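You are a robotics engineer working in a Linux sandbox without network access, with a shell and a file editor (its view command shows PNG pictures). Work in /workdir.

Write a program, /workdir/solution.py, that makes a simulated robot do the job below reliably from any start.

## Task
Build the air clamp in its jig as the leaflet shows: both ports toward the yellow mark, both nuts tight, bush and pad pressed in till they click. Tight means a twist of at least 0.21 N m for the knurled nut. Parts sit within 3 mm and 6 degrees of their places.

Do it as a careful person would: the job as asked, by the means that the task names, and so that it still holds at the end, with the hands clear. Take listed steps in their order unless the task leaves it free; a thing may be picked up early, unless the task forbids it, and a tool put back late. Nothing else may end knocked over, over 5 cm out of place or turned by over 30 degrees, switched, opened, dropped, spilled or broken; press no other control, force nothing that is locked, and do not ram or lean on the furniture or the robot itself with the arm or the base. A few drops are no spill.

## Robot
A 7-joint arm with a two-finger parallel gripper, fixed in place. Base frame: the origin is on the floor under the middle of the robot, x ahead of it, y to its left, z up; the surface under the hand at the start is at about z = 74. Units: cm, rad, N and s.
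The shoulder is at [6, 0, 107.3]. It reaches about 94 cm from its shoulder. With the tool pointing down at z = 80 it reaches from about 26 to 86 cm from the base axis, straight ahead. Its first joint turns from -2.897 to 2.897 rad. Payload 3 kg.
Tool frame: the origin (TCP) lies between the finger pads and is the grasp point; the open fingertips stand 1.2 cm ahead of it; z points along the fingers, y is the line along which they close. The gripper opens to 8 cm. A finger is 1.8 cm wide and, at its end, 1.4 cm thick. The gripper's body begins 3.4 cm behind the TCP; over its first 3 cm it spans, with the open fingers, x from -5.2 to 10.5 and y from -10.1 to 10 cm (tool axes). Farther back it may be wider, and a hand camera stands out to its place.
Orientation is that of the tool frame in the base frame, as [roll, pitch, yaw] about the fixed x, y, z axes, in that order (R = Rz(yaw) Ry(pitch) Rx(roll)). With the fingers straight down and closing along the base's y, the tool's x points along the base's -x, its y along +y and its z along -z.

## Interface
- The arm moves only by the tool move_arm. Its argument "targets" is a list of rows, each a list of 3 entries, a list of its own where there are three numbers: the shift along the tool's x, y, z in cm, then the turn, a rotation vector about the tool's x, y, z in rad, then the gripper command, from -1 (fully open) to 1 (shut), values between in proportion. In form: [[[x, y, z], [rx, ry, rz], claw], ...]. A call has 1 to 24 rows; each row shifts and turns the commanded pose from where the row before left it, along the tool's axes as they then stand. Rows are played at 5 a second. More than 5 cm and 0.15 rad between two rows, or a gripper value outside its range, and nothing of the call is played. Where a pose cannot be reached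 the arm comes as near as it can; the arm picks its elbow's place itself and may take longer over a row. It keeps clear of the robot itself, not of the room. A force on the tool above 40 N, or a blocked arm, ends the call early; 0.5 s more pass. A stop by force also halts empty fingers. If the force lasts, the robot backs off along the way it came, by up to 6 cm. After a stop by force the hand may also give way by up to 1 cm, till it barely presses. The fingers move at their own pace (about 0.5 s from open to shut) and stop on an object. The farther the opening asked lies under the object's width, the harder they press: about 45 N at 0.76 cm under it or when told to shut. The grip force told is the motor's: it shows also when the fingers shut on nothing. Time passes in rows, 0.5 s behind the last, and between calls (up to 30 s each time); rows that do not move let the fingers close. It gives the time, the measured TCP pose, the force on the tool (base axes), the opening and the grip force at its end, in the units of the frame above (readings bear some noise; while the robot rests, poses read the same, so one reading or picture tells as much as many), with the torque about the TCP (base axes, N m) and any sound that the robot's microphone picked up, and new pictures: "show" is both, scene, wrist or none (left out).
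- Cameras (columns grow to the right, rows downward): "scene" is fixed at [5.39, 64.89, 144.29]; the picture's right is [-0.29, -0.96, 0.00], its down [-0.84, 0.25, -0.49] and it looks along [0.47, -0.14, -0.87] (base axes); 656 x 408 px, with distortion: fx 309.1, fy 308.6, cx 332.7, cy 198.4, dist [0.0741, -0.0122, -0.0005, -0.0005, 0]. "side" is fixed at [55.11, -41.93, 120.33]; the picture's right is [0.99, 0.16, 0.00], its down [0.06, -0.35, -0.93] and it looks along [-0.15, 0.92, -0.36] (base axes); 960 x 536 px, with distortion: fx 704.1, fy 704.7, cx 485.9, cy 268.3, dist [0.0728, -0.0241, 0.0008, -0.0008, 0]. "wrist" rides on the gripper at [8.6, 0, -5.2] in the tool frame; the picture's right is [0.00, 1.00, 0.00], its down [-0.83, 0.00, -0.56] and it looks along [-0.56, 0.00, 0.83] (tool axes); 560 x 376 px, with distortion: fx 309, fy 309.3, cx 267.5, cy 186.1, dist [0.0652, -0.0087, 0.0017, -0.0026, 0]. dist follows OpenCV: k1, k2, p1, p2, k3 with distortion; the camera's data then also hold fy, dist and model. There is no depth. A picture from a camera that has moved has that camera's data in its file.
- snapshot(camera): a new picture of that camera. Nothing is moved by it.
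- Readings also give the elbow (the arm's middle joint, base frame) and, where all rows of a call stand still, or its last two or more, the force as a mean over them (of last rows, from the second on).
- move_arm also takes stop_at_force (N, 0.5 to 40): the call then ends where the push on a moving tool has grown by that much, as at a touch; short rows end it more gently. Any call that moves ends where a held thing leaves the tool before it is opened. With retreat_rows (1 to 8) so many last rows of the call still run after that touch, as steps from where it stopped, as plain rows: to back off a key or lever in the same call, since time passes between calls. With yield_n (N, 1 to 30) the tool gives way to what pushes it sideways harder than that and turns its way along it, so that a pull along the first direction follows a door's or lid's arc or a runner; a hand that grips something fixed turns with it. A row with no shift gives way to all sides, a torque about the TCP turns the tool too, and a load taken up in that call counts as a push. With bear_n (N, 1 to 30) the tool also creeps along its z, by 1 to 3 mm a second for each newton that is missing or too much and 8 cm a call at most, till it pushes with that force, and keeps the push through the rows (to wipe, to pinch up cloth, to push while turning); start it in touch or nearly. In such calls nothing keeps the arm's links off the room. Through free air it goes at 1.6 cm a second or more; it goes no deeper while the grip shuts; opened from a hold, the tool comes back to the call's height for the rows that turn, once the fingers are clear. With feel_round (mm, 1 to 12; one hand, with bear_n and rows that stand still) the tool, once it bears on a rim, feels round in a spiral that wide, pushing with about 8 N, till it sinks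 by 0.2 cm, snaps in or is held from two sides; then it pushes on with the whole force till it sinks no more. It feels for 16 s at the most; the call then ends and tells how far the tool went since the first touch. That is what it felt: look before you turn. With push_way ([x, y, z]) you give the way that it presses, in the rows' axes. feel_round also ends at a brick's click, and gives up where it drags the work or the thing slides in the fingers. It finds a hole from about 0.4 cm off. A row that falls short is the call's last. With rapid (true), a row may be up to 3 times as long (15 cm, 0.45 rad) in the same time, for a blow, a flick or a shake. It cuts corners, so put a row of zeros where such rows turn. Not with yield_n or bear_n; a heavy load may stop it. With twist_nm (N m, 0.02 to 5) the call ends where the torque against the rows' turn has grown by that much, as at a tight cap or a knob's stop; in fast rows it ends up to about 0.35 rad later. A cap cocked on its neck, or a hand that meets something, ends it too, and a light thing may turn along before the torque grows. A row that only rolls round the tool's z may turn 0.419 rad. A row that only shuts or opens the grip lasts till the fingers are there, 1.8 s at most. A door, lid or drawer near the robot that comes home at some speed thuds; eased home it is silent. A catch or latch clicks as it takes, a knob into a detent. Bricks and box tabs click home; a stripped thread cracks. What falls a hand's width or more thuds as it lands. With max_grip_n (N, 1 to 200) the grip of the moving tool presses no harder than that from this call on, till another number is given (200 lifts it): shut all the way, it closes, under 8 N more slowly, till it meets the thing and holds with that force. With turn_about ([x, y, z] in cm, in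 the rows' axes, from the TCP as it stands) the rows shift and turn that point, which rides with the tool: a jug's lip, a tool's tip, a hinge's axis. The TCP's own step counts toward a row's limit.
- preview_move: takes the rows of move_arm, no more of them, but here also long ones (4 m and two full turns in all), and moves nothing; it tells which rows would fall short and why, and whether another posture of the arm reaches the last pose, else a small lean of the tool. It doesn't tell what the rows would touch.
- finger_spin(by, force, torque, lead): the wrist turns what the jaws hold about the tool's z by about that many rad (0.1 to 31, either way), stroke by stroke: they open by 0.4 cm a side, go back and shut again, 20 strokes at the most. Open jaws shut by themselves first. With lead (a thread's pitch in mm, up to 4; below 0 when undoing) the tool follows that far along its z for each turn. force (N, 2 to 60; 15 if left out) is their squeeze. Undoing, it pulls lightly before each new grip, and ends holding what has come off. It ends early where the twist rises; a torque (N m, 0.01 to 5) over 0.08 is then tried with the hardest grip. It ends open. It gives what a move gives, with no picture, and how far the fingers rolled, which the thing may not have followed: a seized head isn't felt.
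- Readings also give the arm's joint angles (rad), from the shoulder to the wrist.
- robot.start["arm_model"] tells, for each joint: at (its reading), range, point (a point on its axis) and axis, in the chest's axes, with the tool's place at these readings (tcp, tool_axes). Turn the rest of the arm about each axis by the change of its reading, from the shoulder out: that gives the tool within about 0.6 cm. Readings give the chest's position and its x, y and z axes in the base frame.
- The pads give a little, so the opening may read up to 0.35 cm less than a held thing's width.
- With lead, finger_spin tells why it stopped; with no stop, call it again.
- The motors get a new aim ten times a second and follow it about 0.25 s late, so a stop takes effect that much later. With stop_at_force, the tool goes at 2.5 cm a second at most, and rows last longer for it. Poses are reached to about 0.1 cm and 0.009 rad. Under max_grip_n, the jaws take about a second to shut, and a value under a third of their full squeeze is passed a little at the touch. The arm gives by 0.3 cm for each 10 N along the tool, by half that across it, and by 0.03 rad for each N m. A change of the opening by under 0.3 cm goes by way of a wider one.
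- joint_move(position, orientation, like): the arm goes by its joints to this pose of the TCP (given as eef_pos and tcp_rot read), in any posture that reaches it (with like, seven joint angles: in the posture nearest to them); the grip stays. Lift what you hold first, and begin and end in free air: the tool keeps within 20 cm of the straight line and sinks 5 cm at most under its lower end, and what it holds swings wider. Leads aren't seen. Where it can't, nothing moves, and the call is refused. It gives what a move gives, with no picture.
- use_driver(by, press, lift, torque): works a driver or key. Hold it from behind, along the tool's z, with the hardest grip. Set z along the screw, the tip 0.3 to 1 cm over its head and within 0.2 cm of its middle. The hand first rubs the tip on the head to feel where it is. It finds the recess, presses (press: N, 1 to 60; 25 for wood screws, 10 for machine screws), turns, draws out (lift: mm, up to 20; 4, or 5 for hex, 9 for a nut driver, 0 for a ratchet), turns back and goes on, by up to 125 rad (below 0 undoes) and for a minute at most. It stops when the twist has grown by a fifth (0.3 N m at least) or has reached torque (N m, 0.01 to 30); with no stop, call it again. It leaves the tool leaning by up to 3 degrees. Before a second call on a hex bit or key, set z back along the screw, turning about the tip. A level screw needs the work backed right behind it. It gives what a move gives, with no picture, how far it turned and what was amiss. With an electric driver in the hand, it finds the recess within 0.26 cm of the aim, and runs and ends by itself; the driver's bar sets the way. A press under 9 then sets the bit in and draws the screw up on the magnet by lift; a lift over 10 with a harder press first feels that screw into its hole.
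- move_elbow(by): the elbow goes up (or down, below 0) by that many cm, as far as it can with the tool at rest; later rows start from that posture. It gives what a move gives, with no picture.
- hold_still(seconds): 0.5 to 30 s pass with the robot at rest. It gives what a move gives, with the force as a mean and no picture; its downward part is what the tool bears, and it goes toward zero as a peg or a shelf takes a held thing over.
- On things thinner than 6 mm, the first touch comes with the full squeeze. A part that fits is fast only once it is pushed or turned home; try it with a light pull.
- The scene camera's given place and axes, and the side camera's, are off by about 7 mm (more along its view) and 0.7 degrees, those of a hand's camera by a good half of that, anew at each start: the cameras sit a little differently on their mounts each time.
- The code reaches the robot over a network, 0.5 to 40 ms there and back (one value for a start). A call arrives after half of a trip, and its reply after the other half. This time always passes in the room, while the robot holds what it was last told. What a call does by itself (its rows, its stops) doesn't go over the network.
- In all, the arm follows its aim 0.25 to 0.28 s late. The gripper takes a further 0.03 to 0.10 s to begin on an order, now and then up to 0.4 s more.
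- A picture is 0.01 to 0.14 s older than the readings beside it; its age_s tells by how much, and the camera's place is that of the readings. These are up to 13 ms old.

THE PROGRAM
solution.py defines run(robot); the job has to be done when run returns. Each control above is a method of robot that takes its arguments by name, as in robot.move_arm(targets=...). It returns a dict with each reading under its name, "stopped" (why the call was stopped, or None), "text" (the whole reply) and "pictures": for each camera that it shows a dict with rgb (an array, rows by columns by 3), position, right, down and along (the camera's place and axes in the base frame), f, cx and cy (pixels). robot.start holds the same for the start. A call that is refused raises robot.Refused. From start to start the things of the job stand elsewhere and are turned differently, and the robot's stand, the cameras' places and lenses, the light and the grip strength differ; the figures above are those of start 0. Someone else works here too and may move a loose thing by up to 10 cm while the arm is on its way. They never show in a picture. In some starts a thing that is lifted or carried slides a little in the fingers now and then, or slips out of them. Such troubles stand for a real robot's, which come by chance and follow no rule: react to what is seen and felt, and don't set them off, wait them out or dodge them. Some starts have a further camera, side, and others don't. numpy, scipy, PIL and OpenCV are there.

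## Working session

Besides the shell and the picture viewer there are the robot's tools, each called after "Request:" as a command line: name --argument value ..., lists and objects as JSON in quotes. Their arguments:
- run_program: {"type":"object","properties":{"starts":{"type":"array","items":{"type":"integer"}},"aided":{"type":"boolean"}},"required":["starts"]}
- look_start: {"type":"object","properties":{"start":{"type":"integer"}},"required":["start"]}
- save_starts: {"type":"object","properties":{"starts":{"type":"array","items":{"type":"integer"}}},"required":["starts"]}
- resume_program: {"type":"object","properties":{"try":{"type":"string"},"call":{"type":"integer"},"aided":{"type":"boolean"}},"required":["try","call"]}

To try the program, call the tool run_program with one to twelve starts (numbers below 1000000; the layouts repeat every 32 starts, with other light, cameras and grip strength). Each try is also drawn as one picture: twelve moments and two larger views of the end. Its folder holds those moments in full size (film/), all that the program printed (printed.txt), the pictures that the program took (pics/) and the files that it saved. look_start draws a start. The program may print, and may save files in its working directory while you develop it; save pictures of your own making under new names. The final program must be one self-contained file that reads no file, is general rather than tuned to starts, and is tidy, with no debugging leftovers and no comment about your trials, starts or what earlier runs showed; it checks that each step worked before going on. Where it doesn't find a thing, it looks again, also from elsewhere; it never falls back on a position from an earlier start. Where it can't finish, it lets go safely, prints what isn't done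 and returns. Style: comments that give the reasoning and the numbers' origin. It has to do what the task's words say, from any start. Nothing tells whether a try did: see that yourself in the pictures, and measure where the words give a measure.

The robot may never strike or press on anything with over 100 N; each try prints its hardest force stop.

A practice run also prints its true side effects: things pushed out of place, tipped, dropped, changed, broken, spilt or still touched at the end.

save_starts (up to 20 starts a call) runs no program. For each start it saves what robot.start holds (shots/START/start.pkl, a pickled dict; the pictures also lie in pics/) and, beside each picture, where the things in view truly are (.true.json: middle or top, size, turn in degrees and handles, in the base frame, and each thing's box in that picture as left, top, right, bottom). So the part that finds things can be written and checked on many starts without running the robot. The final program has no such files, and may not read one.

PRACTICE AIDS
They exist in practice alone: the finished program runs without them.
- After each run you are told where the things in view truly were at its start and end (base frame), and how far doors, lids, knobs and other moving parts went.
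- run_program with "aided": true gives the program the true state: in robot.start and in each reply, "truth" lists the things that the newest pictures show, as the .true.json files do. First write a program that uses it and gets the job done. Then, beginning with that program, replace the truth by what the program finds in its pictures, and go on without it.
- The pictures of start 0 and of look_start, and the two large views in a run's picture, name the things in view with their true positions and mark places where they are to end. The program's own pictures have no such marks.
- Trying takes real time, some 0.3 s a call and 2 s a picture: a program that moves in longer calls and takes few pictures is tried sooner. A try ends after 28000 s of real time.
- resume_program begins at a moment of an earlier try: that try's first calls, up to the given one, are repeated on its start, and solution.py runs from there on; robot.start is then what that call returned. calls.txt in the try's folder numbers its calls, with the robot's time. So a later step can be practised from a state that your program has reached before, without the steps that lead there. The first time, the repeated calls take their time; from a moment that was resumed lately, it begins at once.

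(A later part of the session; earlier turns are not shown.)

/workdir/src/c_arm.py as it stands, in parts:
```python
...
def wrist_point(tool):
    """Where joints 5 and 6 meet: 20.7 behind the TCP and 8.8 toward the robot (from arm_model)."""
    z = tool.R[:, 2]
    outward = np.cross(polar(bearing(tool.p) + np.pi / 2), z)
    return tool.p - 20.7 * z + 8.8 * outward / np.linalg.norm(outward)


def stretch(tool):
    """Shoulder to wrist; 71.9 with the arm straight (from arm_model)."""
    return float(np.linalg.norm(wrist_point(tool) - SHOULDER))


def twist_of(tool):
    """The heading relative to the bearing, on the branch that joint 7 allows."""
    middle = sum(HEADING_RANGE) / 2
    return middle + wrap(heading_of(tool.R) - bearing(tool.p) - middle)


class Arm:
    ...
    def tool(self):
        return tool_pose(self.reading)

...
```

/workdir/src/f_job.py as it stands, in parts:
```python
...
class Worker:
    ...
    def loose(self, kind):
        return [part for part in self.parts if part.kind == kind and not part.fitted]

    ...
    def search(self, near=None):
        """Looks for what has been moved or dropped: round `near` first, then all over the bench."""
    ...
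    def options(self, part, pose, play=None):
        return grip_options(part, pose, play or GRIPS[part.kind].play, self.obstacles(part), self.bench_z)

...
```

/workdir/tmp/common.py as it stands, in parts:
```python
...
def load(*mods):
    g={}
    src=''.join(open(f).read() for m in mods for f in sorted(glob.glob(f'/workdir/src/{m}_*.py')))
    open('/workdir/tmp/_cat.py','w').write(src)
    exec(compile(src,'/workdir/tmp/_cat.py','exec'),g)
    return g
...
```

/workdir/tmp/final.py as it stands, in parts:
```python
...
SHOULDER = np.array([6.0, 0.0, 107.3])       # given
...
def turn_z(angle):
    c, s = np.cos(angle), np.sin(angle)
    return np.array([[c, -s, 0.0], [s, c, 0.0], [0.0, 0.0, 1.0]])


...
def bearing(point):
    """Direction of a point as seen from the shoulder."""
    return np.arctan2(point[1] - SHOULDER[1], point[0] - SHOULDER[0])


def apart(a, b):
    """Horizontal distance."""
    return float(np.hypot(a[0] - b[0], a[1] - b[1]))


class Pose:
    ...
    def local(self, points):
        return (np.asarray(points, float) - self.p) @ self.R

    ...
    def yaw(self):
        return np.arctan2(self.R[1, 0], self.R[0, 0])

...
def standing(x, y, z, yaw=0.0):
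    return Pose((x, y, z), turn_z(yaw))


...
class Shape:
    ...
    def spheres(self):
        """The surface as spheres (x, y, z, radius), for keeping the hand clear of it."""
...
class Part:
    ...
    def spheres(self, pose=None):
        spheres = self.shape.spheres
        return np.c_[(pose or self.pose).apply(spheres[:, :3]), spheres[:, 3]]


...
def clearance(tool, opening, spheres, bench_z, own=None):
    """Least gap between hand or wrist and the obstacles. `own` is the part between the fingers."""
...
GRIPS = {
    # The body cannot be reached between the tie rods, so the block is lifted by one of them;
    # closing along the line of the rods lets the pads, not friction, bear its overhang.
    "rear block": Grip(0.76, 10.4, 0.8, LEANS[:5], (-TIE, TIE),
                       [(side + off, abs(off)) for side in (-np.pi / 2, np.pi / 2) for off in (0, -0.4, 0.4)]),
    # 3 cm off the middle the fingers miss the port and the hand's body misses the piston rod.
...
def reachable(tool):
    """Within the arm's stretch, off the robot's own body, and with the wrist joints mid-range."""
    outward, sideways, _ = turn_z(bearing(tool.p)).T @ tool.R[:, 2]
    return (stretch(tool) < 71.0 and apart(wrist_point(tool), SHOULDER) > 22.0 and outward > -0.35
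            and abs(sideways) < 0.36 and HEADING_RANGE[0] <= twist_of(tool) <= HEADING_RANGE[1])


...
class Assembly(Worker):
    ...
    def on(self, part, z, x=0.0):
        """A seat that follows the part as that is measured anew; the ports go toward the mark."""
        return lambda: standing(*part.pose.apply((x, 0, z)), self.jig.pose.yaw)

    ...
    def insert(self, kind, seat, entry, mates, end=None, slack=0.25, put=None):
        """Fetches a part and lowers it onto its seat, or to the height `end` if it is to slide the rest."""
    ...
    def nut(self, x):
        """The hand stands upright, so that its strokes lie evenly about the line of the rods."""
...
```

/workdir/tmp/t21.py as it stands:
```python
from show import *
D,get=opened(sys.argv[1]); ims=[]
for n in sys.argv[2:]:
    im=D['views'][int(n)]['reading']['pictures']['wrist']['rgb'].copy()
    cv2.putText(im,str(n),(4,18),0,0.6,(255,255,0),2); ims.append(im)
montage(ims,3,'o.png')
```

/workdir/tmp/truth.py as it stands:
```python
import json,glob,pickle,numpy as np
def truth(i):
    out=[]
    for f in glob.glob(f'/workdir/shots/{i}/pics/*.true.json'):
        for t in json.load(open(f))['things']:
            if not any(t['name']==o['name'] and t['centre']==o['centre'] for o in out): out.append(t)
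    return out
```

Request:
run_program --starts '[44,45,46,47]'

```text
start 44: the program ran to its end; ended at 89 s after 32 calls; force stops 0; side effects: none; picture: runs/014_start44/film.png
truly, at the start (base frame, cm): rear end block middle [29.2, 43.0, 80.6], turned 90.0 degrees; buffer ring middle [45.2, 66.1, 74.4], turned -59.0 degrees; cylinder barrel middle [40.9, 47.1, 78.0], turned 150.0 degrees; piston rod middle [49.0, 30.2, 80.3], turned -173.0 degrees; stroke spacer middle [51.2, 51.2, 75.0], turned 84.0 degrees; buffer ring middle [44.4, 53.5, 74.4], turned 8.0 degrees; front end block middle [74.2, 28.8, 75.3], turned -130.0 degrees; flat washer middle [57.9, 55.9, 76.0], turned -5.0 degrees; flat washer middle [62.2, 55.5, 76.0], turned -5.0 degrees; rod bush middle [60.9, 26.7, 75.1], turned 85.0 degrees; pressure pad middle [51.7, 23.9, 75.0], turned 86.0 degrees; knurled nut middle [46.1, 42.6, 74.9], turned -20.0 degrees; knurled nut middle [66.1, 32.8, 74.9], turned -8.0 degrees
truly, at the end (base frame, cm): rear end block middle [56.3, 41.4, 81.6], turned -45.0 degrees; buffer ring middle [45.2, 66.1, 74.4], turned -59.0 degrees; cylinder barrel middle [40.9, 47.1, 78.0], turned 150.0 degrees; piston rod middle [49.0, 30.2, 80.3], turned -173.0 degrees; stroke spacer middle [51.2, 51.2, 75.0], turned 84.0 degrees; buffer ring middle [44.4, 53.5, 74.4], turned 8.0 degrees; front end block middle [74.2, 28.8, 75.3], turned -130.0 degrees; flat washer middle [57.9, 55.9, 76.0], turned -5.0 degrees; flat washer middle [62.2, 55.5, 76.0], turned -5.0 degrees; rod bush middle [60.9, 26.7, 75.1], turned 85.0 degrees; pressure pad middle [51.7, 23.9, 75.0], turned 86.0 degrees; knurled nut middle [46.1, 42.6, 74.9], turned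 -20.0 degrees; knurled nut middle [66.1, 32.8, 74.9], turned -8.0 degrees; washer holder middle [60.1, 55.7, 75.2], turned -5.0 degrees; leaflet middle [77.8, 63.0, 87.3], turned -50.0 degrees
Stopped: there is no room for the hand at the ring. Not done: first ring, barrel, piston, spacer, second ring, front block, bush, first washer, second washer, first nut, second nut, pad.

start 45: the program ran to its end; ended at 627 s after 262 calls; force stops 0; side effects: clamp front is still touched; picture: runs/014_start45/film.png
truly, at the start (base frame, cm): rear end block middle [13.5, 56.1, 80.6], turned -37.0 degrees; buffer ring middle [18.8, 43.0, 74.4], turned 125.0 degrees; cylinder barrel middle [33.2, 60.6, 78.0], turned -134.0 degrees; piston rod middle [39.2, 68.0, 80.3], turned -172.0 degrees; stroke spacer middle [35.9, 39.0, 75.0], turned 149.0 degrees; buffer ring middle [24.7, 40.2, 74.4], turned -177.0 degrees; front end block middle [71.0, 34.0, 75.3], turned -124.0 degrees; flat washer middle [54.8, 53.7, 76.0], turned -26.0 degrees; flat washer middle [58.8, 51.7, 76.0], turned -26.0 degrees; rod bush middle [52.8, 29.6, 75.1], turned -89.0 degrees; pressure pad middle [51.7, 60.3, 75.0], turned 117.0 degrees; knurled nut middle [57.7, 22.0, 74.9], turned 68.0 degrees; knurled nut middle [60.3, 40.5, 74.9], turned -117.0 degrees; washer holder middle [56.8, 52.7, 75.2], turned -26.0 degrees
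truly, at the end (base frame, cm): rear end block middle [45.7, 44.9, 81.6], turned -45.0 degrees; buffer ring middle [46.3, 45.5, 82.4], turned 100.0 degrees; cylinder barrel middle [46.3, 45.5, 81.0], turned -139.0 degrees; piston rod middle [46.3, 45.5, 84.7], turned 174.0 degrees; stroke spacer middle [46.3, 45.5, 81.0], turned 152.0 degrees; buffer ring middle [46.3, 45.5, 78.0], turned -172.0 degrees; front end block middle [45.7, 44.9, 85.7], turned -46.0 degrees; flat washer middle [54.8, 53.6, 76.0], turned -27.0 degrees; flat washer middle [43.2, 48.7, 87.2], turned 79.0 degrees; rod bush middle [46.3, 45.5, 86.8], turned -82.0 degrees; pressure pad middle [51.7, 60.3, 75.0], turned 117.0 degrees; knurled nut middle [57.7, 22.0, 74.9], turned 68.0 degrees; knurled nut middle [60.3, 40.5, 74.9], turned -117.0 degrees; washer holder middle [56.8, 52.6, 75.2], turned -26.0 degrees; leaflet middle [68.7, 65.0, 87.3], turned -48.0 degrees
barrel: the barrel is not where it was; trying again.
bush: the bush is not where it was; trying again.
second washer: the hand touched something on its way to the washer; trying again.
second washer: the hand touched something on its way to the washer; trying again.
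second washer: the hand touched something on its way to the washer; trying again.
second washer: the hand touched something on its way to the washer; trying again.
Stopped: the hand touched something on its way to the washer. Not done: second washer, first nut, second nut, pad.

start 46: the program ran to its end; ended at 86 s after 31 calls; force stops 0; side effects: none; picture: runs/014_start46/film.png
truly, at the start (base frame, cm): rear end block middle [27.0, 64.7, 80.6], turned -131.0 degrees; buffer ring middle [36.0, 29.4, 74.4], turned 66.0 degrees; cylinder barrel middle [35.8, 45.8, 78.0], turned 56.0 degrees; piston rod middle [24.0, 44.2, 80.3], turned 100.0 degrees; stroke spacer middle [65.6, 45.6, 75.0], turned -148.0 degrees; buffer ring middle [52.7, 51.7, 74.4], turned -5.0 degrees; front end block middle [66.8, 17.8, 75.3], turned -112.0 degrees; flat washer middle [58.3, 54.4, 76.0], turned -35.0 degrees; flat washer middle [61.9, 51.9, 76.0], turned -35.0 degrees; rod bush middle [60.8, 26.6, 75.1], turned 92.0 degrees; pressure pad middle [40.9, 35.3, 75.0], turned 135.0 degrees; knurled nut middle [75.1, 39.5, 74.9], turned 150.0 degrees; knurled nut middle [50.0, 26.7, 74.9], turned 146.0 degrees
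truly, at the end (base frame, cm): rear end block middle [49.2, 41.4, 81.6], turned -45.0 degrees; buffer ring middle [36.0, 29.4, 74.4], turned 66.0 degrees; cylinder barrel middle [35.8, 45.8, 78.0], turned 56.0 degrees; piston rod middle [24.0, 44.2, 80.3], turned 100.0 degrees; stroke spacer middle [65.6, 45.6, 75.0], turned -148.0 degrees; buffer ring middle [52.7, 51.7, 74.4], turned -5.0 degrees; front end block middle [66.8, 17.8, 75.3], turned -112.0 degrees; flat washer middle [58.3, 54.4, 76.0], turned -35.0 degrees; flat washer middle [61.9, 51.9, 76.0], turned -35.0 degrees; rod bush middle [60.8, 26.6, 75.1], turned 92.0 degrees; pressure pad middle [40.9, 35.3, 75.0], turned 135.0 degrees; knurled nut middle [75.1, 39.5, 74.9], turned 150.0 degrees; knurled nut middle [50.0, 26.7, 74.9], turned 146.0 degrees; washer holder middle [60.1, 53.1, 75.2], turned -35.0 degrees; leaflet middle [73.6, 62.2, 87.3], turned -41.0 degrees
truly, parts that move: top tool cabinet drawer slides from 0 (shut) to 375 (open) mm: 0 at the start, 0 to 0 on the way, 0 at the end
Stopped: there is no room for the hand at the ring. Not done: first ring, barrel, piston, spacer, second ring, front block, bush, first washer, second washer, first nut, second nut, pad.

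start 47: the program ran to its end; ended at 739 s after 334 calls; force stops 0; side effects: none; picture: runs/014_start47/film.png
truly, at the start (base frame, cm): rear end block middle [50.3, 58.1, 80.6], turned 77.0 degrees; buffer ring middle [41.2, 73.4, 74.4], turned 105.0 degrees; cylinder barrel middle [29.4, 55.9, 78.0], turned -33.0 degrees; piston rod middle [35.4, 61.4, 80.3], turned 88.0 degrees; stroke spacer middle [37.0, 43.2, 75.0], turned -24.0 degrees; buffer ring middle [45.9, 36.7, 74.4], turned 105.0 degrees; front end block middle [69.8, 31.9, 75.3], turned -121.0 degrees; flat washer middle [65.8, 51.4, 76.0], turned -53.0 degrees; flat washer middle [68.4, 47.9, 76.0], turned -53.0 degrees; rod bush middle [44.0, 29.7, 75.1], turned -2.0 degrees; pressure pad middle [61.2, 25.4, 75.0], turned -35.0 degrees; knurled nut middle [66.5, 14.7, 74.9], turned -146.0 degrees; knurled nut middle [50.0, 27.2, 74.9], turned -23.0 degrees
truly, at the end (base frame, cm): rear end block middle [56.3, 41.5, 81.6], turned -45.0 degrees; buffer ring middle [56.8, 42.1, 82.4], turned 82.0 degrees; cylinder barrel middle [56.9, 42.1, 81.0], turned -27.0 degrees; piston rod middle [56.9, 42.1, 84.7], turned 57.0 degrees; stroke spacer middle [56.8, 42.1, 81.0], turned -38.0 degrees; buffer ring middle [56.9, 42.1, 78.0], turned 102.0 degrees; front end block middle [56.3, 41.5, 85.8], turned -46.0 degrees; flat washer middle [53.7, 45.2, 87.1], turned -46.0 degrees; flat washer middle [59.9, 39.0, 87.5], turned -51.0 degrees; rod bush middle [56.9, 42.1, 86.9], turned -27.0 degrees; pressure pad middle [61.2, 25.4, 75.0], turned -35.0 degrees; knurled nut middle [60.0, 38.9, 88.6], turned -111.0 degrees; knurled nut middle [53.8, 45.2, 88.2], turned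 -162.0 degrees; washer holder middle [67.1, 49.6, 75.2], turned -53.0 degrees; leaflet middle [70.5, 68.9, 87.3], turned -48.0 degrees
truly, parts that move: top tool cabinet drawer slides from 0 (shut) to 375 (open) mm: 0 at the start, 0 to 0 on the way, 0 at the end; second tool cabinet drawer slides from 0 (shut) to 375 (open) mm: 0 at the start, 0 to 0 on the way, 0 at the end
Stopped: a nut has seized above its seat. Not done: second nut, pad.
```

```bash
cd /workdir && cat > tmp/nut.sh <<'E'
#!/bin/sh
sed -n '/attempt first nut/,$p' /workdir/runs/$1*/log.txt | grep 'fit v.*nut.*tilt 0.0 0.0\|stopped\|attempt\|!!\|heard\|tighten' | sed 's/   */ /g; s/| yaw.*d\[/d[/; s/move_arm//; s/{.twist_nm.: /tw/; s/stopped in row \([0-9]*\).*/STOP\1/' | cut -c1-130 | awk '/fit v/{printf "z=%s(%s) ", $6, $NF; next} {print}'
E
chmod +x tmp/nut.sh; tmp/nut.sh 014_start47; grep 'twist_nm' runs/014_start47/log.txt | sed 's/.*Mz\(\S*\) .*/\1/' | tr '\n' ' '; echo; grep -B7 '^!! pick the [bh]' runs/014_start45/log.txt | grep -v '^>' | sed 's/   */ /g' | cut -c1-150 | head -36
```

```text
> attempt first nut @167
z=74.02(0.77/1.00) z=74.02(0.60/1.00)  #178 t457  8 {'stop_at_force': 6.0} -> -4.35 0.05 90.11 F[ 1. -0. 1.] op 2.82 STOP7
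z=88.14(0.64/1.00) z=88.02(0.60/1.00) z=87.93(0.64/1.00) z=87.80(0.65/1.00) z=87.66(0.63/1.00) z=87.58(0.64/1.00) z=87.43(0.72/0.89)  #263 t596  23 tw0.15} -> -4.34 0.06 89.21 F[ 1. -0. 1.] h-2.74 Mz0.05 op 2.83 heard: pop | STOP8
> tighten 
 #264 t602  23 tw0.3} -> -4.35 0.03 89.21 F[-1. -0. 1.] h2.89 Mz0.03 op 2.88 STOP18
 #265 t604  9 tw0.3} -> -4.35 0.02 89.21 F[0. 0. 0.] h2.81 Mz0.03 op 2.88 STOP6
< tighten 
z=87.35(0.74/0.95) > attempt second nut @267
z=74.02(0.76/1.00) z=74.02(0.53/1.00)  #282 t640  8 {'stop_at_force': 6.0} -> 4.40 0.03 90.14 F[ 1. -1. -4.] op 2.94 STOP3
z=88.13(0.53/1.00) z=87.98(0.53/1.00) z=87.87(0.60/1.00)  #315 t689  5 tw0.15} -> 4.33 0.05 89.64 F[1. 1. 1.] h2.95 Mz0.03 op 2.88 STOP4
> tighten 
< tighten False
 #320 t700  5 tw0.15} -> 4.34 0.03 89.79 F[-1. 0. 2.] h-2.54 Mz0.00 op 2.84 STOP2
> tighten 
< tighten False
z=87.79(0.54/1.00)  #325 t714  5 tw0.15} -> 4.43 0.10 89.73 F[0. 0. 1.] h-2.24 Mz-0.01 op 2.84 STOP2
> tighten 
< tighten False
 #330 t725  5 tw0.15} -> 4.38 -0.00 89.78 F[-0. 0. -1.] h-2.24 Mz0.06 op 2.83 STOP2
> tighten 
 #331 t732  23 tw0.3} -> 4.41 -0.02 89.77 F[ 1. 2. -0.] h-2.89 Mz-0.08 op 2.83 STOP19
 #332 t735  9 tw0.3} -> 4.42 -0.02 89.77 F[ 0. 1. -1.] h-3.00 Mz-0.04 op 2.83 STOP8
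< tighten 
!! screw_down a nut has seized above its seat
!! attempt a nut has seized above its seat
-0.04 0.04 -0.05 0.04 0.00 -0.01 -0.01 -0.02 -0.03 -0.07 -0.05 -0.02 -0.04 0.02 -0.05 -0.05 0.02 -0.02 0.03 0.04 0.05 0.03 0.03 -0.02 -0.04 -0.01 0.04 0.01 0.00 0.02 0.03 0.15 0.00 0.07 -0.01 0.21 0.06 -0.08 -0.04 
 #60 t152 move_arm 5 -> -0.08 -0.49 92.50 F[ 0. -0. 0.] op 3.34 aim[-0.01 0.04 -0.03]
 #61 t158 move_arm 24 -> -19.92 1.31 88.46 F[ 1. 0. -0.] op 5.85 aim[0.1 0.03 0.01]
 #62 t159 move_arm 3 {'show': 'wrist'} -> -19.91 1.30 88.46 F[-1. 0. -0.] op 5.85 aim[0.09 0.03 0.01]
 fit v27/1 barrel (-19.86 1.35 73.97 | yaw 40.7 tilt 0.0 0.0) d[-0.02 0.04 0. ] sup 0.67/1.00 
 #63 t164 move_arm 21 {'stop_at_force': 6.0, 'show': 'wrist'} -> -19.79 1.35 81.57 F[-0. -1. -0.] op 5.85 aim[-0.07 -0.01 -0.1 ]
 fit v28/2 barrel (-19.87 1.35 73.97 | yaw 40.7 tilt 0.0 0.0) d[-0.01 0.01 0. ] sup 0.29/1.00 
!! pick the barrel is not where it was
--
 #186 t443 move_arm 2 -> 3.07 -0.00 91.86 F[-1. -0. -1.] op 5.58 aim[ 0.08 -0.01 -0.18]
 #187 t447 move_arm 18 {'show': 'wrist'} -> 15.80 -6.99 84.15 F[0. 0. 0.] op 3.78 aim[ 0.14 0.23 -0.33]
 fit v71/1 bush (15.94 -6.78 73.97 | yaw 44.9 tilt 0.0 0.0) d[-0.01 -0.01 0. ] sup 0.79/1.00 
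 #188 t452 move_arm 21 {'stop_at_force': 6.0, 'show': 'wrist'} -> 15.88 -6.82 77.15 F[-0. -0. 1.] op 3.78 aim[ 0.06 0.04 -0.33]
 fit v72/2 bush (15.94 -6.78 73.97 | yaw 44.9 tilt 0.0 0.0) d[ 0. -0. 0.] sup 0.00/1.00 
!! pick the bush is not where it was
--
 fit v87/1 washer (-4.37 -0.08 86.96 | yaw -0.0 tilt 0.0 0.0) d[ 0.03 -0.12 -0.02] sup 0.88/0.47 
 #228 t546 move_arm 2 -> -4.36 0.05 93.37 F[-0. 1. 0.] op 2.83 aim[ 0.08 -0.04 -0.03]
 #229 t549 move_arm 13 {'show': 'wrist'} -> 0.16 11.64 83.57 F[-0. 0. -1.] op 3.26 aim[0.16 0.07 0.25]
 fit v88/1 holder (2.42 12.37 73.97 | yaw -161.6 tilt 0.0 0.0) d[-0.04 -0.06 0. ] sup 0.97/0.93 
 #230 t552 move_arm 21 {'stop_at_force': 6.0, 'show': 'wrist'} -> 0.31 11.77 81.23 F[1. 0. 2.] op 3.26 stopped in row 8: the force on the tool changed
!! pick the hand touched something on its way to the washer
--
 #235 t562 move_arm 7 {'show': 'wrist'} -> -10.06 3.32 104.06 F[ 1. -0. 0.] op 3.26 aim[-0.21 0.42 -0.09]
 find [] -> []
 #236 t564 move_arm 2 -> -10.05 3.33 104.06 F[0. 0. 0.] op 3.26 aim[-0.22 0.41 -0.09]
 #237 t568 move_arm 18 {'show': 'wrist'} -> 0.45 11.53 83.84 F[-0. 0. 0.] op 3.26 aim[-0.12 0.15 -0.02]
 fit v92/1 holder (2.42 12.38 73.97 | yaw -161.6 tilt 0.0 0.0) d[0.01 0. 0. ] sup 0.97/0.93 
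 #238 t570 move_arm 21 {'stop_at_force': 6.0, 'show': 'wrist'} -> 0.40 11.58 81.76 F[1. 1. 2.] op 3.26 stopped in row 7: the force on the tool changed
!! pick the hand touched something on its way to the washer
--
 #243 t580 move_arm 7 {'show': 'wrist'} -> -10.34 3.69 104.09 F[-0. -0. -0.] op 3.26 aim[ 0.13 0.07 -0.12]
 find [] -> []
 #244 t583 move_arm 2 -> -10.34 3.69 104.10 F[-0. -0. 0.] op 3.26 aim[ 0.13 0.07 -0.13]
 #245 t587 move_arm 18 {'show': 'wrist'} -> -0.01 11.70 83.90 F[ 0. -0. 0.] op 3.26 aim[ 0.34 -0.01 -0.08]
 fit v96/1 holder (2.40 12.40 73.97 | yaw -161.6 tilt 0.0 0.0) d[-0. 0.03 0. ] sup 0.97/0.93 
 #246 t589 move_arm 21 {'stop_at_force': 6.0, 'show': 'wrist'} -> 0.13 11.70 81.47 F[-0. 0. -0.] op 3.26 stopped in row 8: the force on the tool chang
```

```bash
cd /workdir/tmp && cat >> common.py <<'E'
def state(g,run,name):
    D=pickle.load(open(glob.glob(f'/workdir/runs/{run}*/log.pkl')[0],'rb'))
    s=[x for x in D['states'] if x[0]==name][0][2]
    Part,Pose,Room=g['Part'],g['Pose'],g['Room']
    class R: start=D['views'][0]['reading']
    j=g['Assembly'](R)
    j.parts=[]
    for k,p,Rm,extra in s['parts']:
        j.parts.append(Part(k,Pose(p,Rm))); vars(j.parts[-1]).update(extra)
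    j.jig=j.parts[0]; j.built={k:j.parts[i] for k,i in s['built'].items()}; j.wanted=s['wanted']; j.bench_z=s['bench_z']; j.arm.mount.pose=Pose(*s['mount'])
    j.room=Room.__new__(Room); j.room.z=s['room'][0]; j.room.borders=[Pose(*b) for b in s['room'][1]]; j.room.spheres=s['room'][2]
    return j
E
cat > t22.py <<'E'
from common import *
g=load(*'abcdefg'); globals().update(g)
for run in ('014_start44','014_start46','014_start47','012_start32'):
    j=state(g,run,'first ring'); rear=j.built['rear block']; seat=j.on(rear,2.6)()
    J=standing(*j.jig.pose.p[:2],0,j.jig.pose.yaw)
    print(run,[(p.kind,J.local(p.pose.p)[:2].round(1)) for p in j.parts if p.kind in('barrel','piston','ring')],'leaflet',[J.local(b.p)[:2].round(1) for b in j.room.borders])
    ring=j.loose('ring')[0]; G=GRIPS['ring']
    for lean in (-0.6,-0.85,0.6,0.85):
      for h in (np.pi/2,-np.pi/2):
        t=G.tool(seat,0,seat.yaw+h,lean)
        print('  ',lean,round(h,1),reachable(t),'stretch %.1f wr %.1f twist %.2f'%(stretch(t),apart(wrist_point(t),SHOULDER),twist_of(t)),(turn_z(bearing(t.p)).T@t.R[:,2]),
          {p.kind:round(clearance(t,3.5,p.spheres(),j.bench_z,ring.spheres(seat)),2) for p in j.parts if p.kind in('barrel','piston','rear block')},'room %.2f'%clearance(t,3.5,j.room.spheres,j.bench_z))
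    print('  put',list(j.options(ring,seat,0.25)),[list(j.options(r,r.pose)) for r in j.loose('ring')])
E
python3 t22.py; python3 t21.py 014_start45 27 28 71 72 73 74
```

```text
014_start44 [('ring', array([-25.3,   8.7])), ('ring', array([-17. ,  -0.8])), ('barrel', array([-14.8,  -7.8])), ('piston', array([  2.8, -14. ]))] leaflet [array([39.2,  0. ]), array([ 1.7, 19.9]), array([-39.4,  -0. ]), array([  0., -26.])]
   -0.6 1.6 False stretch 70.8 wr 70.5 twist 0.10 [-0.56 -0.05 -0.83] {'rear block': -0.16, 'barrel': 3.29, 'piston': 3.29} room 5.93
   -0.6 -1.6 True stretch 49.7 wr 47.0 twist 3.24 [ 0.56  0.05 -0.83] {'rear block': -0.16, 'barrel': 2.58, 'piston': np.float64(1.4)} room 5.93
   -0.85 1.6 False stretch 76.4 wr 76.0 twist 0.10 [-0.75 -0.07 -0.66] {'rear block': 0.29, 'barrel': 3.02, 'piston': 3.02} room 4.20
   -0.85 -1.6 True stretch 49.2 wr 44.4 twist 3.24 [ 0.75  0.07 -0.66] {'rear block': 0.29, 'barrel': 2.15, 'piston': -1.41} room 4.20
   0.6 1.6 True stretch 49.7 wr 47.0 twist 0.10 [ 0.56  0.05 -0.83] {'rear block': -0.16, 'barrel': 2.58, 'piston': 1.1} room 2.60
   0.6 -1.6 False stretch 70.8 wr 70.5 twist 3.24 [-0.56 -0.05 -0.83] {'rear block': -0.16, 'barrel': np.float64(2.6), 'piston': np.float64(2.6)} room 2.60
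   0.85 1.6 True stretch 49.2 wr 44.4 twist 0.10 [ 0.75  0.07 -0.66] {'rear block': np.float64(-0.14), 'barrel': np.float64(-0.14), 'piston': -1.41} room -0.14
   0.85 -1.6 False stretch 76.4 wr 76.0 twist 3.24 [-0.75 -0.07 -0.66] {'rear block': np.float64(-0.14), 'barrel': np.float64(-0.14), 'piston': np.float64(-0.14)} room -0.14
  put [] [[0.0, -0.15, 0.15, -0.3, 0.3, -0.45, -0.6, -0.85], [0.0, -0.15, 0.15, -0.3, 0.3, -0.45]]
014_start46 [('ring', array([ -0.9, -18.8])), ('ring', array([-4.8,  8.8])), ('barrel', array([-12.6,  -7.3])), ('piston', array([-19.8, -16.8]))] leaflet [array([39.2,  0. ]), array([-1.4, 21.4]), array([-39.4,   0. ]), array([ -0. , -25.8])]
   -0.6 1.6 False stretch 65.5 wr 65.3 twist 0.02 [-0.56 -0.01 -0.83] {'rear block': -0.17, 'barrel': 3.29, 'piston': 3.29} room 5.92
   -0.6 -1.6 True stretch 44.6 wr 41.7 twist 3.16 [ 0.56  0.01 -0.83] {'rear block': -0.17, 'barrel': 0.6, 'piston': 3.29} room 5.92
   -0.85 1.6 False stretch 71.2 wr 70.8 twist 0.02 [-0.75 -0.02 -0.66] {'rear block': 0.29, 'barrel': 3.02, 'piston': 3.02} room 4.19
   -0.85 -1.6 True stretch 44.4 wr 39.1 twist 3.16 [ 0.75  0.02 -0.66] {'rear block': 0.29, 'barrel': -0.12, 'piston': 3.02} room 4.19
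   0.6 1.6 True stretch 44.6 wr 41.7 twist 0.02 [ 0.56  0.01 -0.83] {'rear block': -0.17, 'barrel': 0.6, 'piston': np.float64(2.59)} room 2.59
   0.6 -1.6 False stretch 65.5 wr 65.3 twist 3.16 [-0.56 -0.01 -0.83] {'rear block': -0.17, 'barrel': np.float64(2.59), 'piston': np.float64(2.59)} room 2.59
   0.85 1.6 True stretch 44.4 wr 39.1 twist 0.02 [ 0.75  0.02 -0.66] {'rear block': np.float64(-0.15), 'barrel': np.float64(-0.15), 'piston': np.float64(-0.15)} room -0.15
   0.85 -1.6 False stretch 71.2 wr 70.8 twist 3.16 [-0.75 -0.02 -0.66] {'rear block': np.float64(-0.15), 'barrel': np.float64(-0.15), 'piston': np.float64(-0.15)} room -0.15
  put [] [[0.0, -0.15, 0.15, -0.3, 0.3, -0.45, -0.6, -0.85], [0.0, -0.15, 0.15, -0.3, 0.3, -0.45]]
014_start47 [('ring', array([-33.3,  11. ])), ('ring', array([ -4. , -11.6])), ('barrel', array([-29.3,  -9.7])), ('piston', array([-28.9,  -1.6]))] leaflet [array([39.2,  0. ]), array([ 0.8, 18.8]), array([-39.4,  -0. ]), array([  0., -26.])]
   -0.6 1.6 False stretch 70.8 wr 70.5 twist 0.09 [-0.56 -0.05 -0.83] {'rear block': -0.17, 'barrel': 3.29, 'piston': 3.29} room 5.93
   -0.6 -1.6 True stretch 49.7 wr 47.0 twist 3.24 [ 0.56  0.05 -0.83] {'rear block': -0.17, 'barrel': 3.29, 'piston': 3.29} room 5.93
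   -0.85 1.6 False stretch 76.4 wr 76.0 twist 0.09 [-0.75 -0.07 -0.66] {'rear block': 0.29, 'barrel': 3.02, 'piston': 3.02} room 4.20
   -0.85 -1.6 True stretch 49.2 wr 44.5 twist 3.24 [ 0.75  0.07 -0.66] {'rear block': 0.29, 'barrel': 3.02, 'piston': 3.02} room 4.20
   0.6 1.6 True stretch 49.7 wr 47.0 twist 0.10 [ 0.56  0.05 -0.83] {'rear block': -0.17, 'barrel': np.float64(2.6), 'piston': np.float64(2.6)} room 2.60
   0.6 -1.6 False stretch 70.8 wr 70.5 twist 3.24 [-0.56 -0.05 -0.83] {'rear block': -0.17, 'barrel': np.float64(2.6), 'piston': np.float64(2.6)} room 2.60
   0.85 1.6 True stretch 49.2 wr 44.5 twist 0.10 [ 0.75  0.07 -0.66] {'rear block': np.float64(-0.14), 'barrel': np.float64(-0.14), 'piston': np.float64(-0.14)} room -0.14
   0.85 -1.6 False stretch 76.4 wr 76.0 twist 3.24 [-0.75 -0.07 -0.66] {'rear block': np.float64(-0.14), 'barrel': np.float64(-0.14), 'piston': np.float64(-0.14)} room -0.14
  put [-0.85] [[0.3], [0.0, -0.15, 0.15, -0.3, 0.3, -0.45, -0.6, -0.85]]
012_start32 [('piston', array([-26.9, -13.3])), ('ring', array([-11. ,   8.2])), ('ring', array([-18.4,   2.7])), ('barrel', array([  3. , -14.9]))] leaflet [array([39.2,  0. ]), array([-0.4, 22. ]), array([-39.4,  -0. ]), array([  0., -26.])]
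   -0.6 1.6 False stretch 65.6 wr 65.3 twist 0.02 [-0.56 -0.01 -0.83] {'piston': 3.29, 'rear block': -0.17, 'barrel': 3.29} room 5.94
   -0.6 -1.6 True stretch 44.7 wr 41.7 twist 3.16 [ 0.56  0.01 -0.83] {'piston': 3.29, 'rear block': -0.17, 'barrel': 3.29} room 5.94
   -0.85 1.6 False stretch 71.3 wr 70.8 twist 0.02 [-0.75 -0.02 -0.66] {'piston': 3.02, 'rear block': 0.29, 'barrel': 3.02} room 4.21
   -0.85 -1.6 True stretch 44.4 wr 39.1 twist 3.16 [ 0.75  0.02 -0.66] {'piston': 3.02, 'rear block': 0.29, 'barrel': np.float64(0.67)} room 4.21
   0.6 1.6 True stretch 44.7 wr 41.7 twist 0.02 [ 0.56  0.01 -0.83] {'piston': np.float64(2.62), 'rear block': -0.17, 'barrel': 0.21} room 2.62
   0.6 -1.6 False stretch 65.6 wr 65.3 twist 3.16 [-0.56 -0.01 -0.83] {'piston': np.float64(2.62), 'rear block': -0.17, 'barrel': np.float64(2.62)} room 2.62
   0.85 1.6 True stretch 44.4 wr 39.1 twist 0.02 [ 0.75  0.02 -0.66] {'piston': np.float64(-0.13), 'rear block': np.float64(-0.13), 'barrel': np.float64(-0.13)} room -0.13
   0.85 -1.6 False stretch 71.3 wr 70.8 twist 3.16 [-0.75 -0.02 -0.66] {'piston': np.float64(-0.13), 'rear block': np.float64(-0.13), 'barrel': np.float64(-0.13)} room -0.13
  put [-0.85] [[0.0, -0.15, 0.15, -0.3, 0.3, -0.45], [0.0, -0.15, 0.15, -0.3, 0.3, -0.45, -0.6, -0.85]]
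```

View /workdir/tmp/o.png

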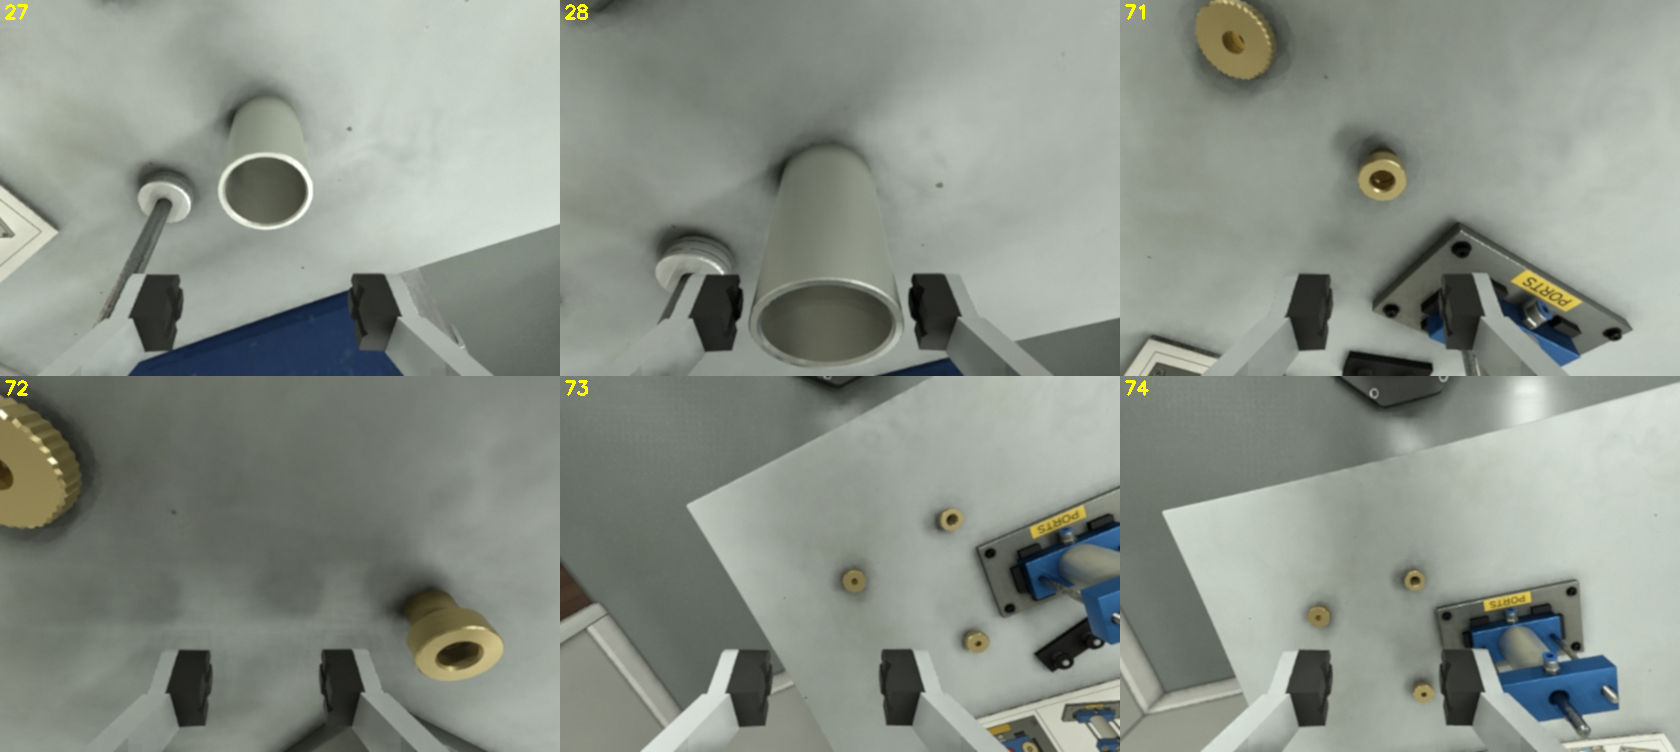

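```bash
cd /workdir && python3 - <<'E'
import re,glob,numpy as np,pickle,json,sys
sys.path.insert(0,'tmp')
for run in ('014_start45','014_start47'):
    out=[]
    for l in open(f'runs/{run}/log.txt'):
        m=re.search(r'aim\[(.*)\]',l)
        if 'stopped' in l and '#' in l: out.append('STOP')
        elif m: out.append('%d'%(100*np.linalg.norm([float(x) for x in m.group(1).split()])))
    print(' '.join(out[:230]))
from truth import truth
print(sorted({tuple(np.round(json.load(open(f))[0].get('centre',[0])).tolist()) for f in []}))
s=pickle.load(open('shots/0/start.pkl','rb'))
print([j['range'] for j in s['arm_model']['joints']] if 'joints' in s['arm_model'] else s['arm_model'])
for run in ('014_start47',):
    D=pickle.load(open(f'runs/{run}/log.pkl','rb'))
    for v in D['views'][18:24]: print(v['reading']['joint angles'])
print([l[:260] for l in open('runs/014_start45/log.txt') if 'stopped' in l][0][100:])
print([v['reading']['stopped'] for v in pickle.load(open('runs/014_start45/log.pkl','rb'))['views'] if v['reading']['stopped']][:1])
E
grep -m1 'stopped' runs/014_start45/log.txt; grep -m1 'torque grew' runs/014_start47/log.txt; sed -n '/line_up/,/lower/p' runs/014_start47/log.txt | grep 'move_arm 3  \|saf\|stop_at_force.: 6.0, .show' | sed 's/.*-> //; s/F.*aim//' | head -40 | tr '\n' ';'
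```

```text
29 16 18 18 22 28 30 15 2 15 17 19 19 21 8 17 17 20 23 20 9 20 20 24 14 5 15 STOP 1 16 16 5 23 STOP 1 6 10 5 5 16 10 16 21 21 16 10 10 9 STOP 7 15 21 16 13 STOP 0 2 5 10 9 12 13 22 2 39 33 34 24 27 25 22 29 19 12 25 26 23 27 21 21 24 56 25 24 21 25 35 44 43 47 42 41 35 33 32 33 29 31 26 31 32 42 65 40 44 37 37 36 44 42 43 47 43 43 68 54 57 43 53 47 51 51 59 64 63 45 53 53 54 41 41 37 48 36 37 51 46 86 55 57 45 43 47 48 42 64 54 55 71 48 47 47 49 48 46 51 48 54 38 STOP 8 9 7 7 7 STOP 11 30 14 7 STOP 15 25 20 22 17 16 19 23 55 35 35 20 19 42 33 33 56 50 60 56 57 55 50 48 52 49 49 48 41 66 53 46 44 44 43 52 52 27 STOP 15 11 11 8 8 8 8 18 10 12 6 8 8 10 9 9 30 STOP 1 21
3 6 6 6 3 3 6 10 4 6 11 3 3 6 16 8 8 8 8 7 6 7 STOP 1 5 5 4 6 5 5 6 11 7 6 9 STOP 0 3 8 6 3 9 10 6 8 8 11 STOP 0 8 8 15 6 7 6 11 8 6 8 8 12 5 8 6 STOP 0 6 6 20 11 18 20 20 18 7 10 7 13 5 4 8 10 10 8 6 16 6 6 25 27 22 22 23 25 13 21 18 13 21 16 18 15 13 19 19 19 30 27 26 27 24 20 22 22 27 22 28 STOP 15 19 21 12 6 6 7 5 16 14 18 15 9 STOP 0 5 5 13 6 6 12 16 12 6 9 12 10 10 12 11 12 5 5 10 11 8 8 11 13 19 16 7 11 11 9 10 30 26 31 27 27 28 26 20 13 STOP 4 13 16 10 13 21 17 13 16 18 13 5 10 12 20 15 17 9 15 9 11 13 13 7 12 12 11 6 9 16 11 5 8 14 19 11 13 16 14 7 11 12 10 7 9 13 20 16 19 14 15 8 12 11 17 11
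[]
{'at': [1.02433, -0.51033, 0.01606, 2.68711, 0.0096, 0.96464, 1.03306], 'range': [[-2.86234, 2.86234], [-1.72788, 1.72788], [-2.86234, 2.86234], [0.10472, 3.03687], [-2.86234, 2.86234], [-0.57596, 3.12414], [-3.64774, 2.07694]], 'point': [[6.0, 0.0, 0.0], [6.0, 0.0, 0.0], [-2.02, -13.19, 27.57], [1.61, -6.97, 31.6], [20.12, 24.21, 16.51], [20.12, 24.21, 16.51], [24.63, 31.77, 5.81]], 'axis': [[0.0, 0.0, 1.0], [-0.8543, 0.5197, 0.0], [-0.2538, -0.4173, 0.8726], [-0.8615, 0.5077, -0.0078], [0.4211, 0.7058, -0.5697], [-0.8588, 0.5124, 0.0], [0.0, 0.0, -1.0]], 'slides': [False, False, False, False, False, False, False], 'tcp': [24.63, 31.77, -4.19], 'tool_axes': [[-1.0, 0.0003, 0.0], [0.0003, 1.0, 0.0], [0.0, 0.0, -1.0]]}
[0.805, 0.559, -0.204, 1.735, 0.14, 0.869, -0.251]
[0.792, 0.599, -0.19, 1.744, 0.154, 0.815, -0.264]
[0.791, 0.539, -0.192, 1.73, 0.133, 0.888, -0.251]
[-0.443, 0.799, 1.007, 2.307, -2.827, 0.428, -1.063]
[-0.574, 1.227, 1.007, 2.271, -2.859, 0.588, -1.443]
[-0.604, 1.164, 1.056, 2.307, -2.791, 0.567, -1.461]
n row 10: the force on the tool changed by as much as was asked; the commanded pose now lies on the row's line, as far along as the tool got 

[]
   #30 t87 move_arm 11 {'stop_at_force': 6.0} -> 4.37 -0.03 86.59  F[ 0. -0. -3.]  op 0.74 stopped in row 10: the force on the tool changed by as much as was asked; the commanded pose now lies on the row's line, as far along as the tool got 
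   #263 t596 move_arm 23 {'twist_nm': 0.15} -> -4.34 0.06 89.21  F[ 1. -0.  1.] h-2.74 Mz0.05 op 2.83 heard: pop | stopped in row 8: the torque grew by the amount asked; the commanded pose is now the measured one 
4.42 0.02 87.67  [ 0.02  0.01 -0.07];0.01 -0.32 80.22  [ 0.02 -0.03 -0.06];0.02 -0.33 80.23  [ 0.04 -0.04 -0.07];0.05 -0.01 86.43  [-0.   -0.02 -0.11];0.04 -0.03 96.49  [ 0.02  0.01 -0.06];0.04 -0.03 96.49  [ 0.06 -0.   -0.06];0.14 -0.12 96.47  [-0.01  0.07 -0.04];0.14 -0.12 96.47  [-0.03  0.11 -0.04];0.13 0.04 96.46  [-0.05  0.   -0.03];0.06 -0.03 96.51  [ 0.01  0.02 -0.08];0.09 -0.07 93.47  [ 0.02 -0.06  0.04];0.09 -0.07 93.48  [ 0.05 -0.12  0.03];0.17 -0.20 93.47  [-0.01 -0.04  0.04];0.16 -0.21 93.47  [-0.02 -0.    0.04];0.10 -0.13 93.45  [ 0.02 -0.05  0.06];0.33 -0.13 92.98  [-0.18 -0.03 -0.12];0.18 -0.14 92.97  [-0.14 -0.05 -0.11];0.14 -0.18 92.93  [-0.11 -0.03 -0.07];-2.88 -0.11 93.61  [-0.15  0.14 -0.09];-2.98 0.00 93.64  [-0.15  0.11 -0.12];-2.98 0.00 93.65  [-0.2   0.13 -0.13];-3.05 0.07 93.65  [-0.16  0.09 -0.13];0.23 0.02 94.29  [-0.13 -0.04 -0.06];0.20 -0.03 94.29  [-0.18 -0.   -0.06];0.11 0.02 94.26  [-0.15 -0.04 -0.03];-4.25 -0.11 89.63  [ 0.02  0.04 -0.05];-4.24 -0.12 89.63  [ 0.03  0.07 -0.05];-4.25 -0.11 89.63  [ 0.05  0.1  -0.05];-4.17 -0.03 89.67  [-0.02  0.04 -0.09];-4.17 -0.03 89.67  [-0.05  0.02 -0.09];-4.25 -0.11 89.67  [-0.    0.08 -0.09];4.39 0.01 89.74  [ 0.08  0.04 -0.14];4.45 0.08 89.63  [ 0.07 -0.   -0.03];-4.36 0.14 90.66  [ 0.01 -0.03 -0.13];4.43 0.09 90.60  [-0.04 -0.03 -0.1 ];4.41 0.01 90.55  [-0.05  0.02 -0.05];4.41 0.01 90.54  [-0.07  0.04 -0.04];4.43 0.07 90.56  [-0.1  -0.   -0.06];4.43 0.07 90.56  [-0.13 -0.01 -0.06];4.26 0.06 90.55  [ 0.   -0.02 -0.05];
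```

```bash
cd /workdir && python3 - <<'E'
import pickle,numpy as np
np.set_printoptions(precision=2,suppress=True,linewidth=200)
for run in ('014_start47','014_start45','012_start32','012_start35'):
    D=pickle.load(open(f'runs/{run}/log.pkl','rb'))
    print(run)
    for k in range(19,29): 
        r=D['views'][k]['reading']; print('  ',k,np.array(r['joint angles']),r['elbow'],r['eef_pos'])
    J=np.array([v['reading']['joint angles'] for v in D['views']]); print(J.min(0),J.max(0))
E
```

```text
014_start47
   19 [ 0.79  0.6  -0.19  1.74  0.15  0.81 -0.26] [24.38, 16.29, 128.35] [60.07, 38.94, 87.67]
   20 [ 0.79  0.54 -0.19  1.73  0.13  0.89 -0.25] [23.45, 15.42, 130.21] [60.16, 38.95, 91.59]
   21 [-0.44  0.8   1.01  2.31 -2.83  0.43 -1.06] [32.17, -4.7, 126.33] [45.7, 36.53, 82.56]
   22 [-0.57  1.23  1.01  2.27 -2.86  0.59 -1.44] [36.18, -10.99, 113.61] [45.67, 36.44, 75.65]
   23 [-0.6   1.16  1.06  2.31 -2.79  0.57 -1.46] [35.33, -11.44, 116.26] [45.63, 36.43, 78.57]
   24 [-0.41  1.15  1.05  1.96 -2.47  0.45 -1.63] [36.68, -5.63, 116.63] [56.73, 41.78, 82.9]
   25 [-0.39  1.2   1.02  1.93 -2.53  0.46 -1.61] [37.51, -4.99, 114.72] [56.71, 41.82, 80.22]
   26 [-0.41  1.1   1.05  1.97 -2.44  0.44 -1.63] [36.5, -5.67, 117.78] [56.76, 41.8, 84.22]
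   27 [ 0.12  0.92  1.2   1.93 -1.02  1.07  0.25] [32.02, 10.92, 123.99] [29.4, 55.87, 88.5]
   28 [ 0.2   1.01  1.08  1.92 -1.12  0.98  0.29] [33.08, 12.83, 120.78] [29.33, 55.91, 81.6]
[-0.63 -0.15 -0.52  0.79 -2.86  0.13 -2.59] [1.46 1.53 1.31 2.37 0.23 1.76 1.27]
014_start45
   19 [ 0.7   0.23  0.47  2.64 -2.42  0.66 -0.36] [14.6, 12.4, 136.44] [24.4, 40.1, 82.34]
   20 [ 0.73  0.48  0.44  2.57 -2.53  0.84 -0.31] [19.24, 16.59, 131.85] [24.5, 40.12, 75.49]
   21 [ 0.71  0.37  0.46  2.61 -2.48  0.77 -0.33] [17.43, 14.88, 133.86] [24.34, 40.02, 78.5]
   22 [ 0.43  0.55  0.38  2.08 -2.81  0.32 -0.48] [25.57, 12.43, 130.45] [45.99, 45.36, 82.95]
   23 [ 0.42  0.62  0.39  2.06 -2.84  0.37 -0.47] [27.32, 13.06, 128.81] [46.16, 45.33, 80.25]
   24 [ 0.4   0.56  0.41  2.07 -2.8   0.33 -0.51] [25.86, 11.8, 129.93] [46.21, 45.41, 82.75]
   25 [ 0.42  0.62  0.38  2.06 -2.83  0.37 -0.49] [27.13, 12.88, 128.37] [46.15, 45.33, 80.19]
   26 [ 0.42  0.52  0.39  2.08 -2.78  0.3  -0.51] [25.22, 11.9, 130.76] [45.94, 45.34, 84.17]
   27 [ 0.9   0.59  0.28  1.76 -0.21  0.82 -0.56] [19.47, 20.26, 129.2] [33.15, 60.6, 88.46]
   28 [ 0.92  0.71  0.26  1.75 -0.26  0.71 -0.54] [20.59, 22.23, 126.06] [33.27, 60.55, 81.57]
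[ 0.26 -0.14 -0.06  1.16 -2.84  0.02 -2.44] [1.06 1.01 0.64 2.64 0.21 1.69 1.46]
012_start32
   19 [ 0.47  0.73  0.54  1.89 -2.74  0.26 -0.76] [27.37, 15.77, 126.39] [38.56, 56.6, 82.45]
   20 [ 0.47  0.9   0.55  1.83 -2.83  0.35 -0.75] [29.94, 17.19, 121.11] [38.53, 56.75, 75.52]
   21 [ 0.47  0.83  0.55  1.85 -2.79  0.31 -0.76] [29.49, 16.66, 123.51] [38.59, 56.79, 78.45]
   22 [ 0.01  0.68  0.69  2.08 -2.81  0.35 -0.75] [30.55, 5.48, 128.17] [49.48, 41.86, 82.48]
   23 [ 0.01  0.74  0.68  2.07 -2.85  0.39 -0.75] [31.7, 5.75, 126.24] [49.59, 41.82, 80.12]
   24 [ 0.    0.64  0.7   2.09 -2.79  0.32 -0.75] [29.81, 5.53, 129.03] [49.6, 41.89, 84.01]
   25 [ 0.12  0.1   0.56  2.53 -0.12  0.53 -0.78] [15.44, 5.9, 138.27] [41.43, 29.54, 88.33]
   26 [ 0.2   0.31  0.43  2.51 -0.37  0.37 -0.59] [21.44, 6.77, 134.88] [41.39, 29.48, 81.42]
   27 [ 0.15  0.22  0.5   2.53 -0.27  0.43 -0.67] [19.24, 6.04, 136.43] [41.4, 29.5, 84.36]
   28 [ 0.24  0.48  0.55  2.   -0.36  0.75 -0.65] [25.43, 9.31, 132.1] [49.83, 42.05, 88.79]
[ 0.   -0.14 -0.71  0.81 -2.85  0.06 -2.63] [1.32 1.35 0.84 2.53 0.58 1.69 1.3 ]
012_start35
   19 [ 0.71  0.44  0.13  2.   -0.09  0.71  0.14] [21.11, 14.31, 132.08] [46.72, 45.22, 87.78]
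   20 [ 0.7   0.38  0.14  1.98 -0.08  0.79  0.13] [20.16, 13.52, 133.65] [46.92, 45.27, 91.48]
   21 [ 0.73  0.29  0.27  2.5  -2.35  0.6  -0.41] [17.13, 12.79, 135.21] [33.86, 40.06, 82.63]
   22 [ 0.77  0.51  0.24  2.43 -2.46  0.73 -0.3 ] [20.81, 16.87, 130.98] [33.8, 40.16, 75.6]
   23 [ 0.76  0.41  0.25  2.46 -2.43  0.68 -0.34] [19.32, 15.19, 133.02] [33.81, 40.02, 78.6]
   24 [ 0.14  0.61  0.57  2.07 -2.86  0.31 -0.61] [28.95, 7.92, 129.09] [49.73, 41.88, 82.83]
   25 [ 0.09  0.7   0.61  2.06 -2.86  0.37 -0.67] [31.08, 7.19, 127.18] [49.72, 41.87, 80.21]
   26 [ 0.03  0.62  0.67  2.09 -2.78  0.31 -0.73] [29.4, 5.43, 129.24] [49.64, 41.74, 84.22]
   27 [ 0.56  0.88  0.5   1.32 -0.45  1.04 -0.7 ] [28.19, 18.96, 121.79] [50.92, 58.92, 88.5]
   28 [ 0.59  0.98  0.46  1.31 -0.48  0.95 -0.68] [28.98, 20.08, 118.57] [50.87, 58.91, 81.63]
[-0.02 -0.14 -0.73  1.17 -2.86  0.11 -2.5 ] [1.44 1.04 0.72 2.69 0.47 1.68 2.07]
```

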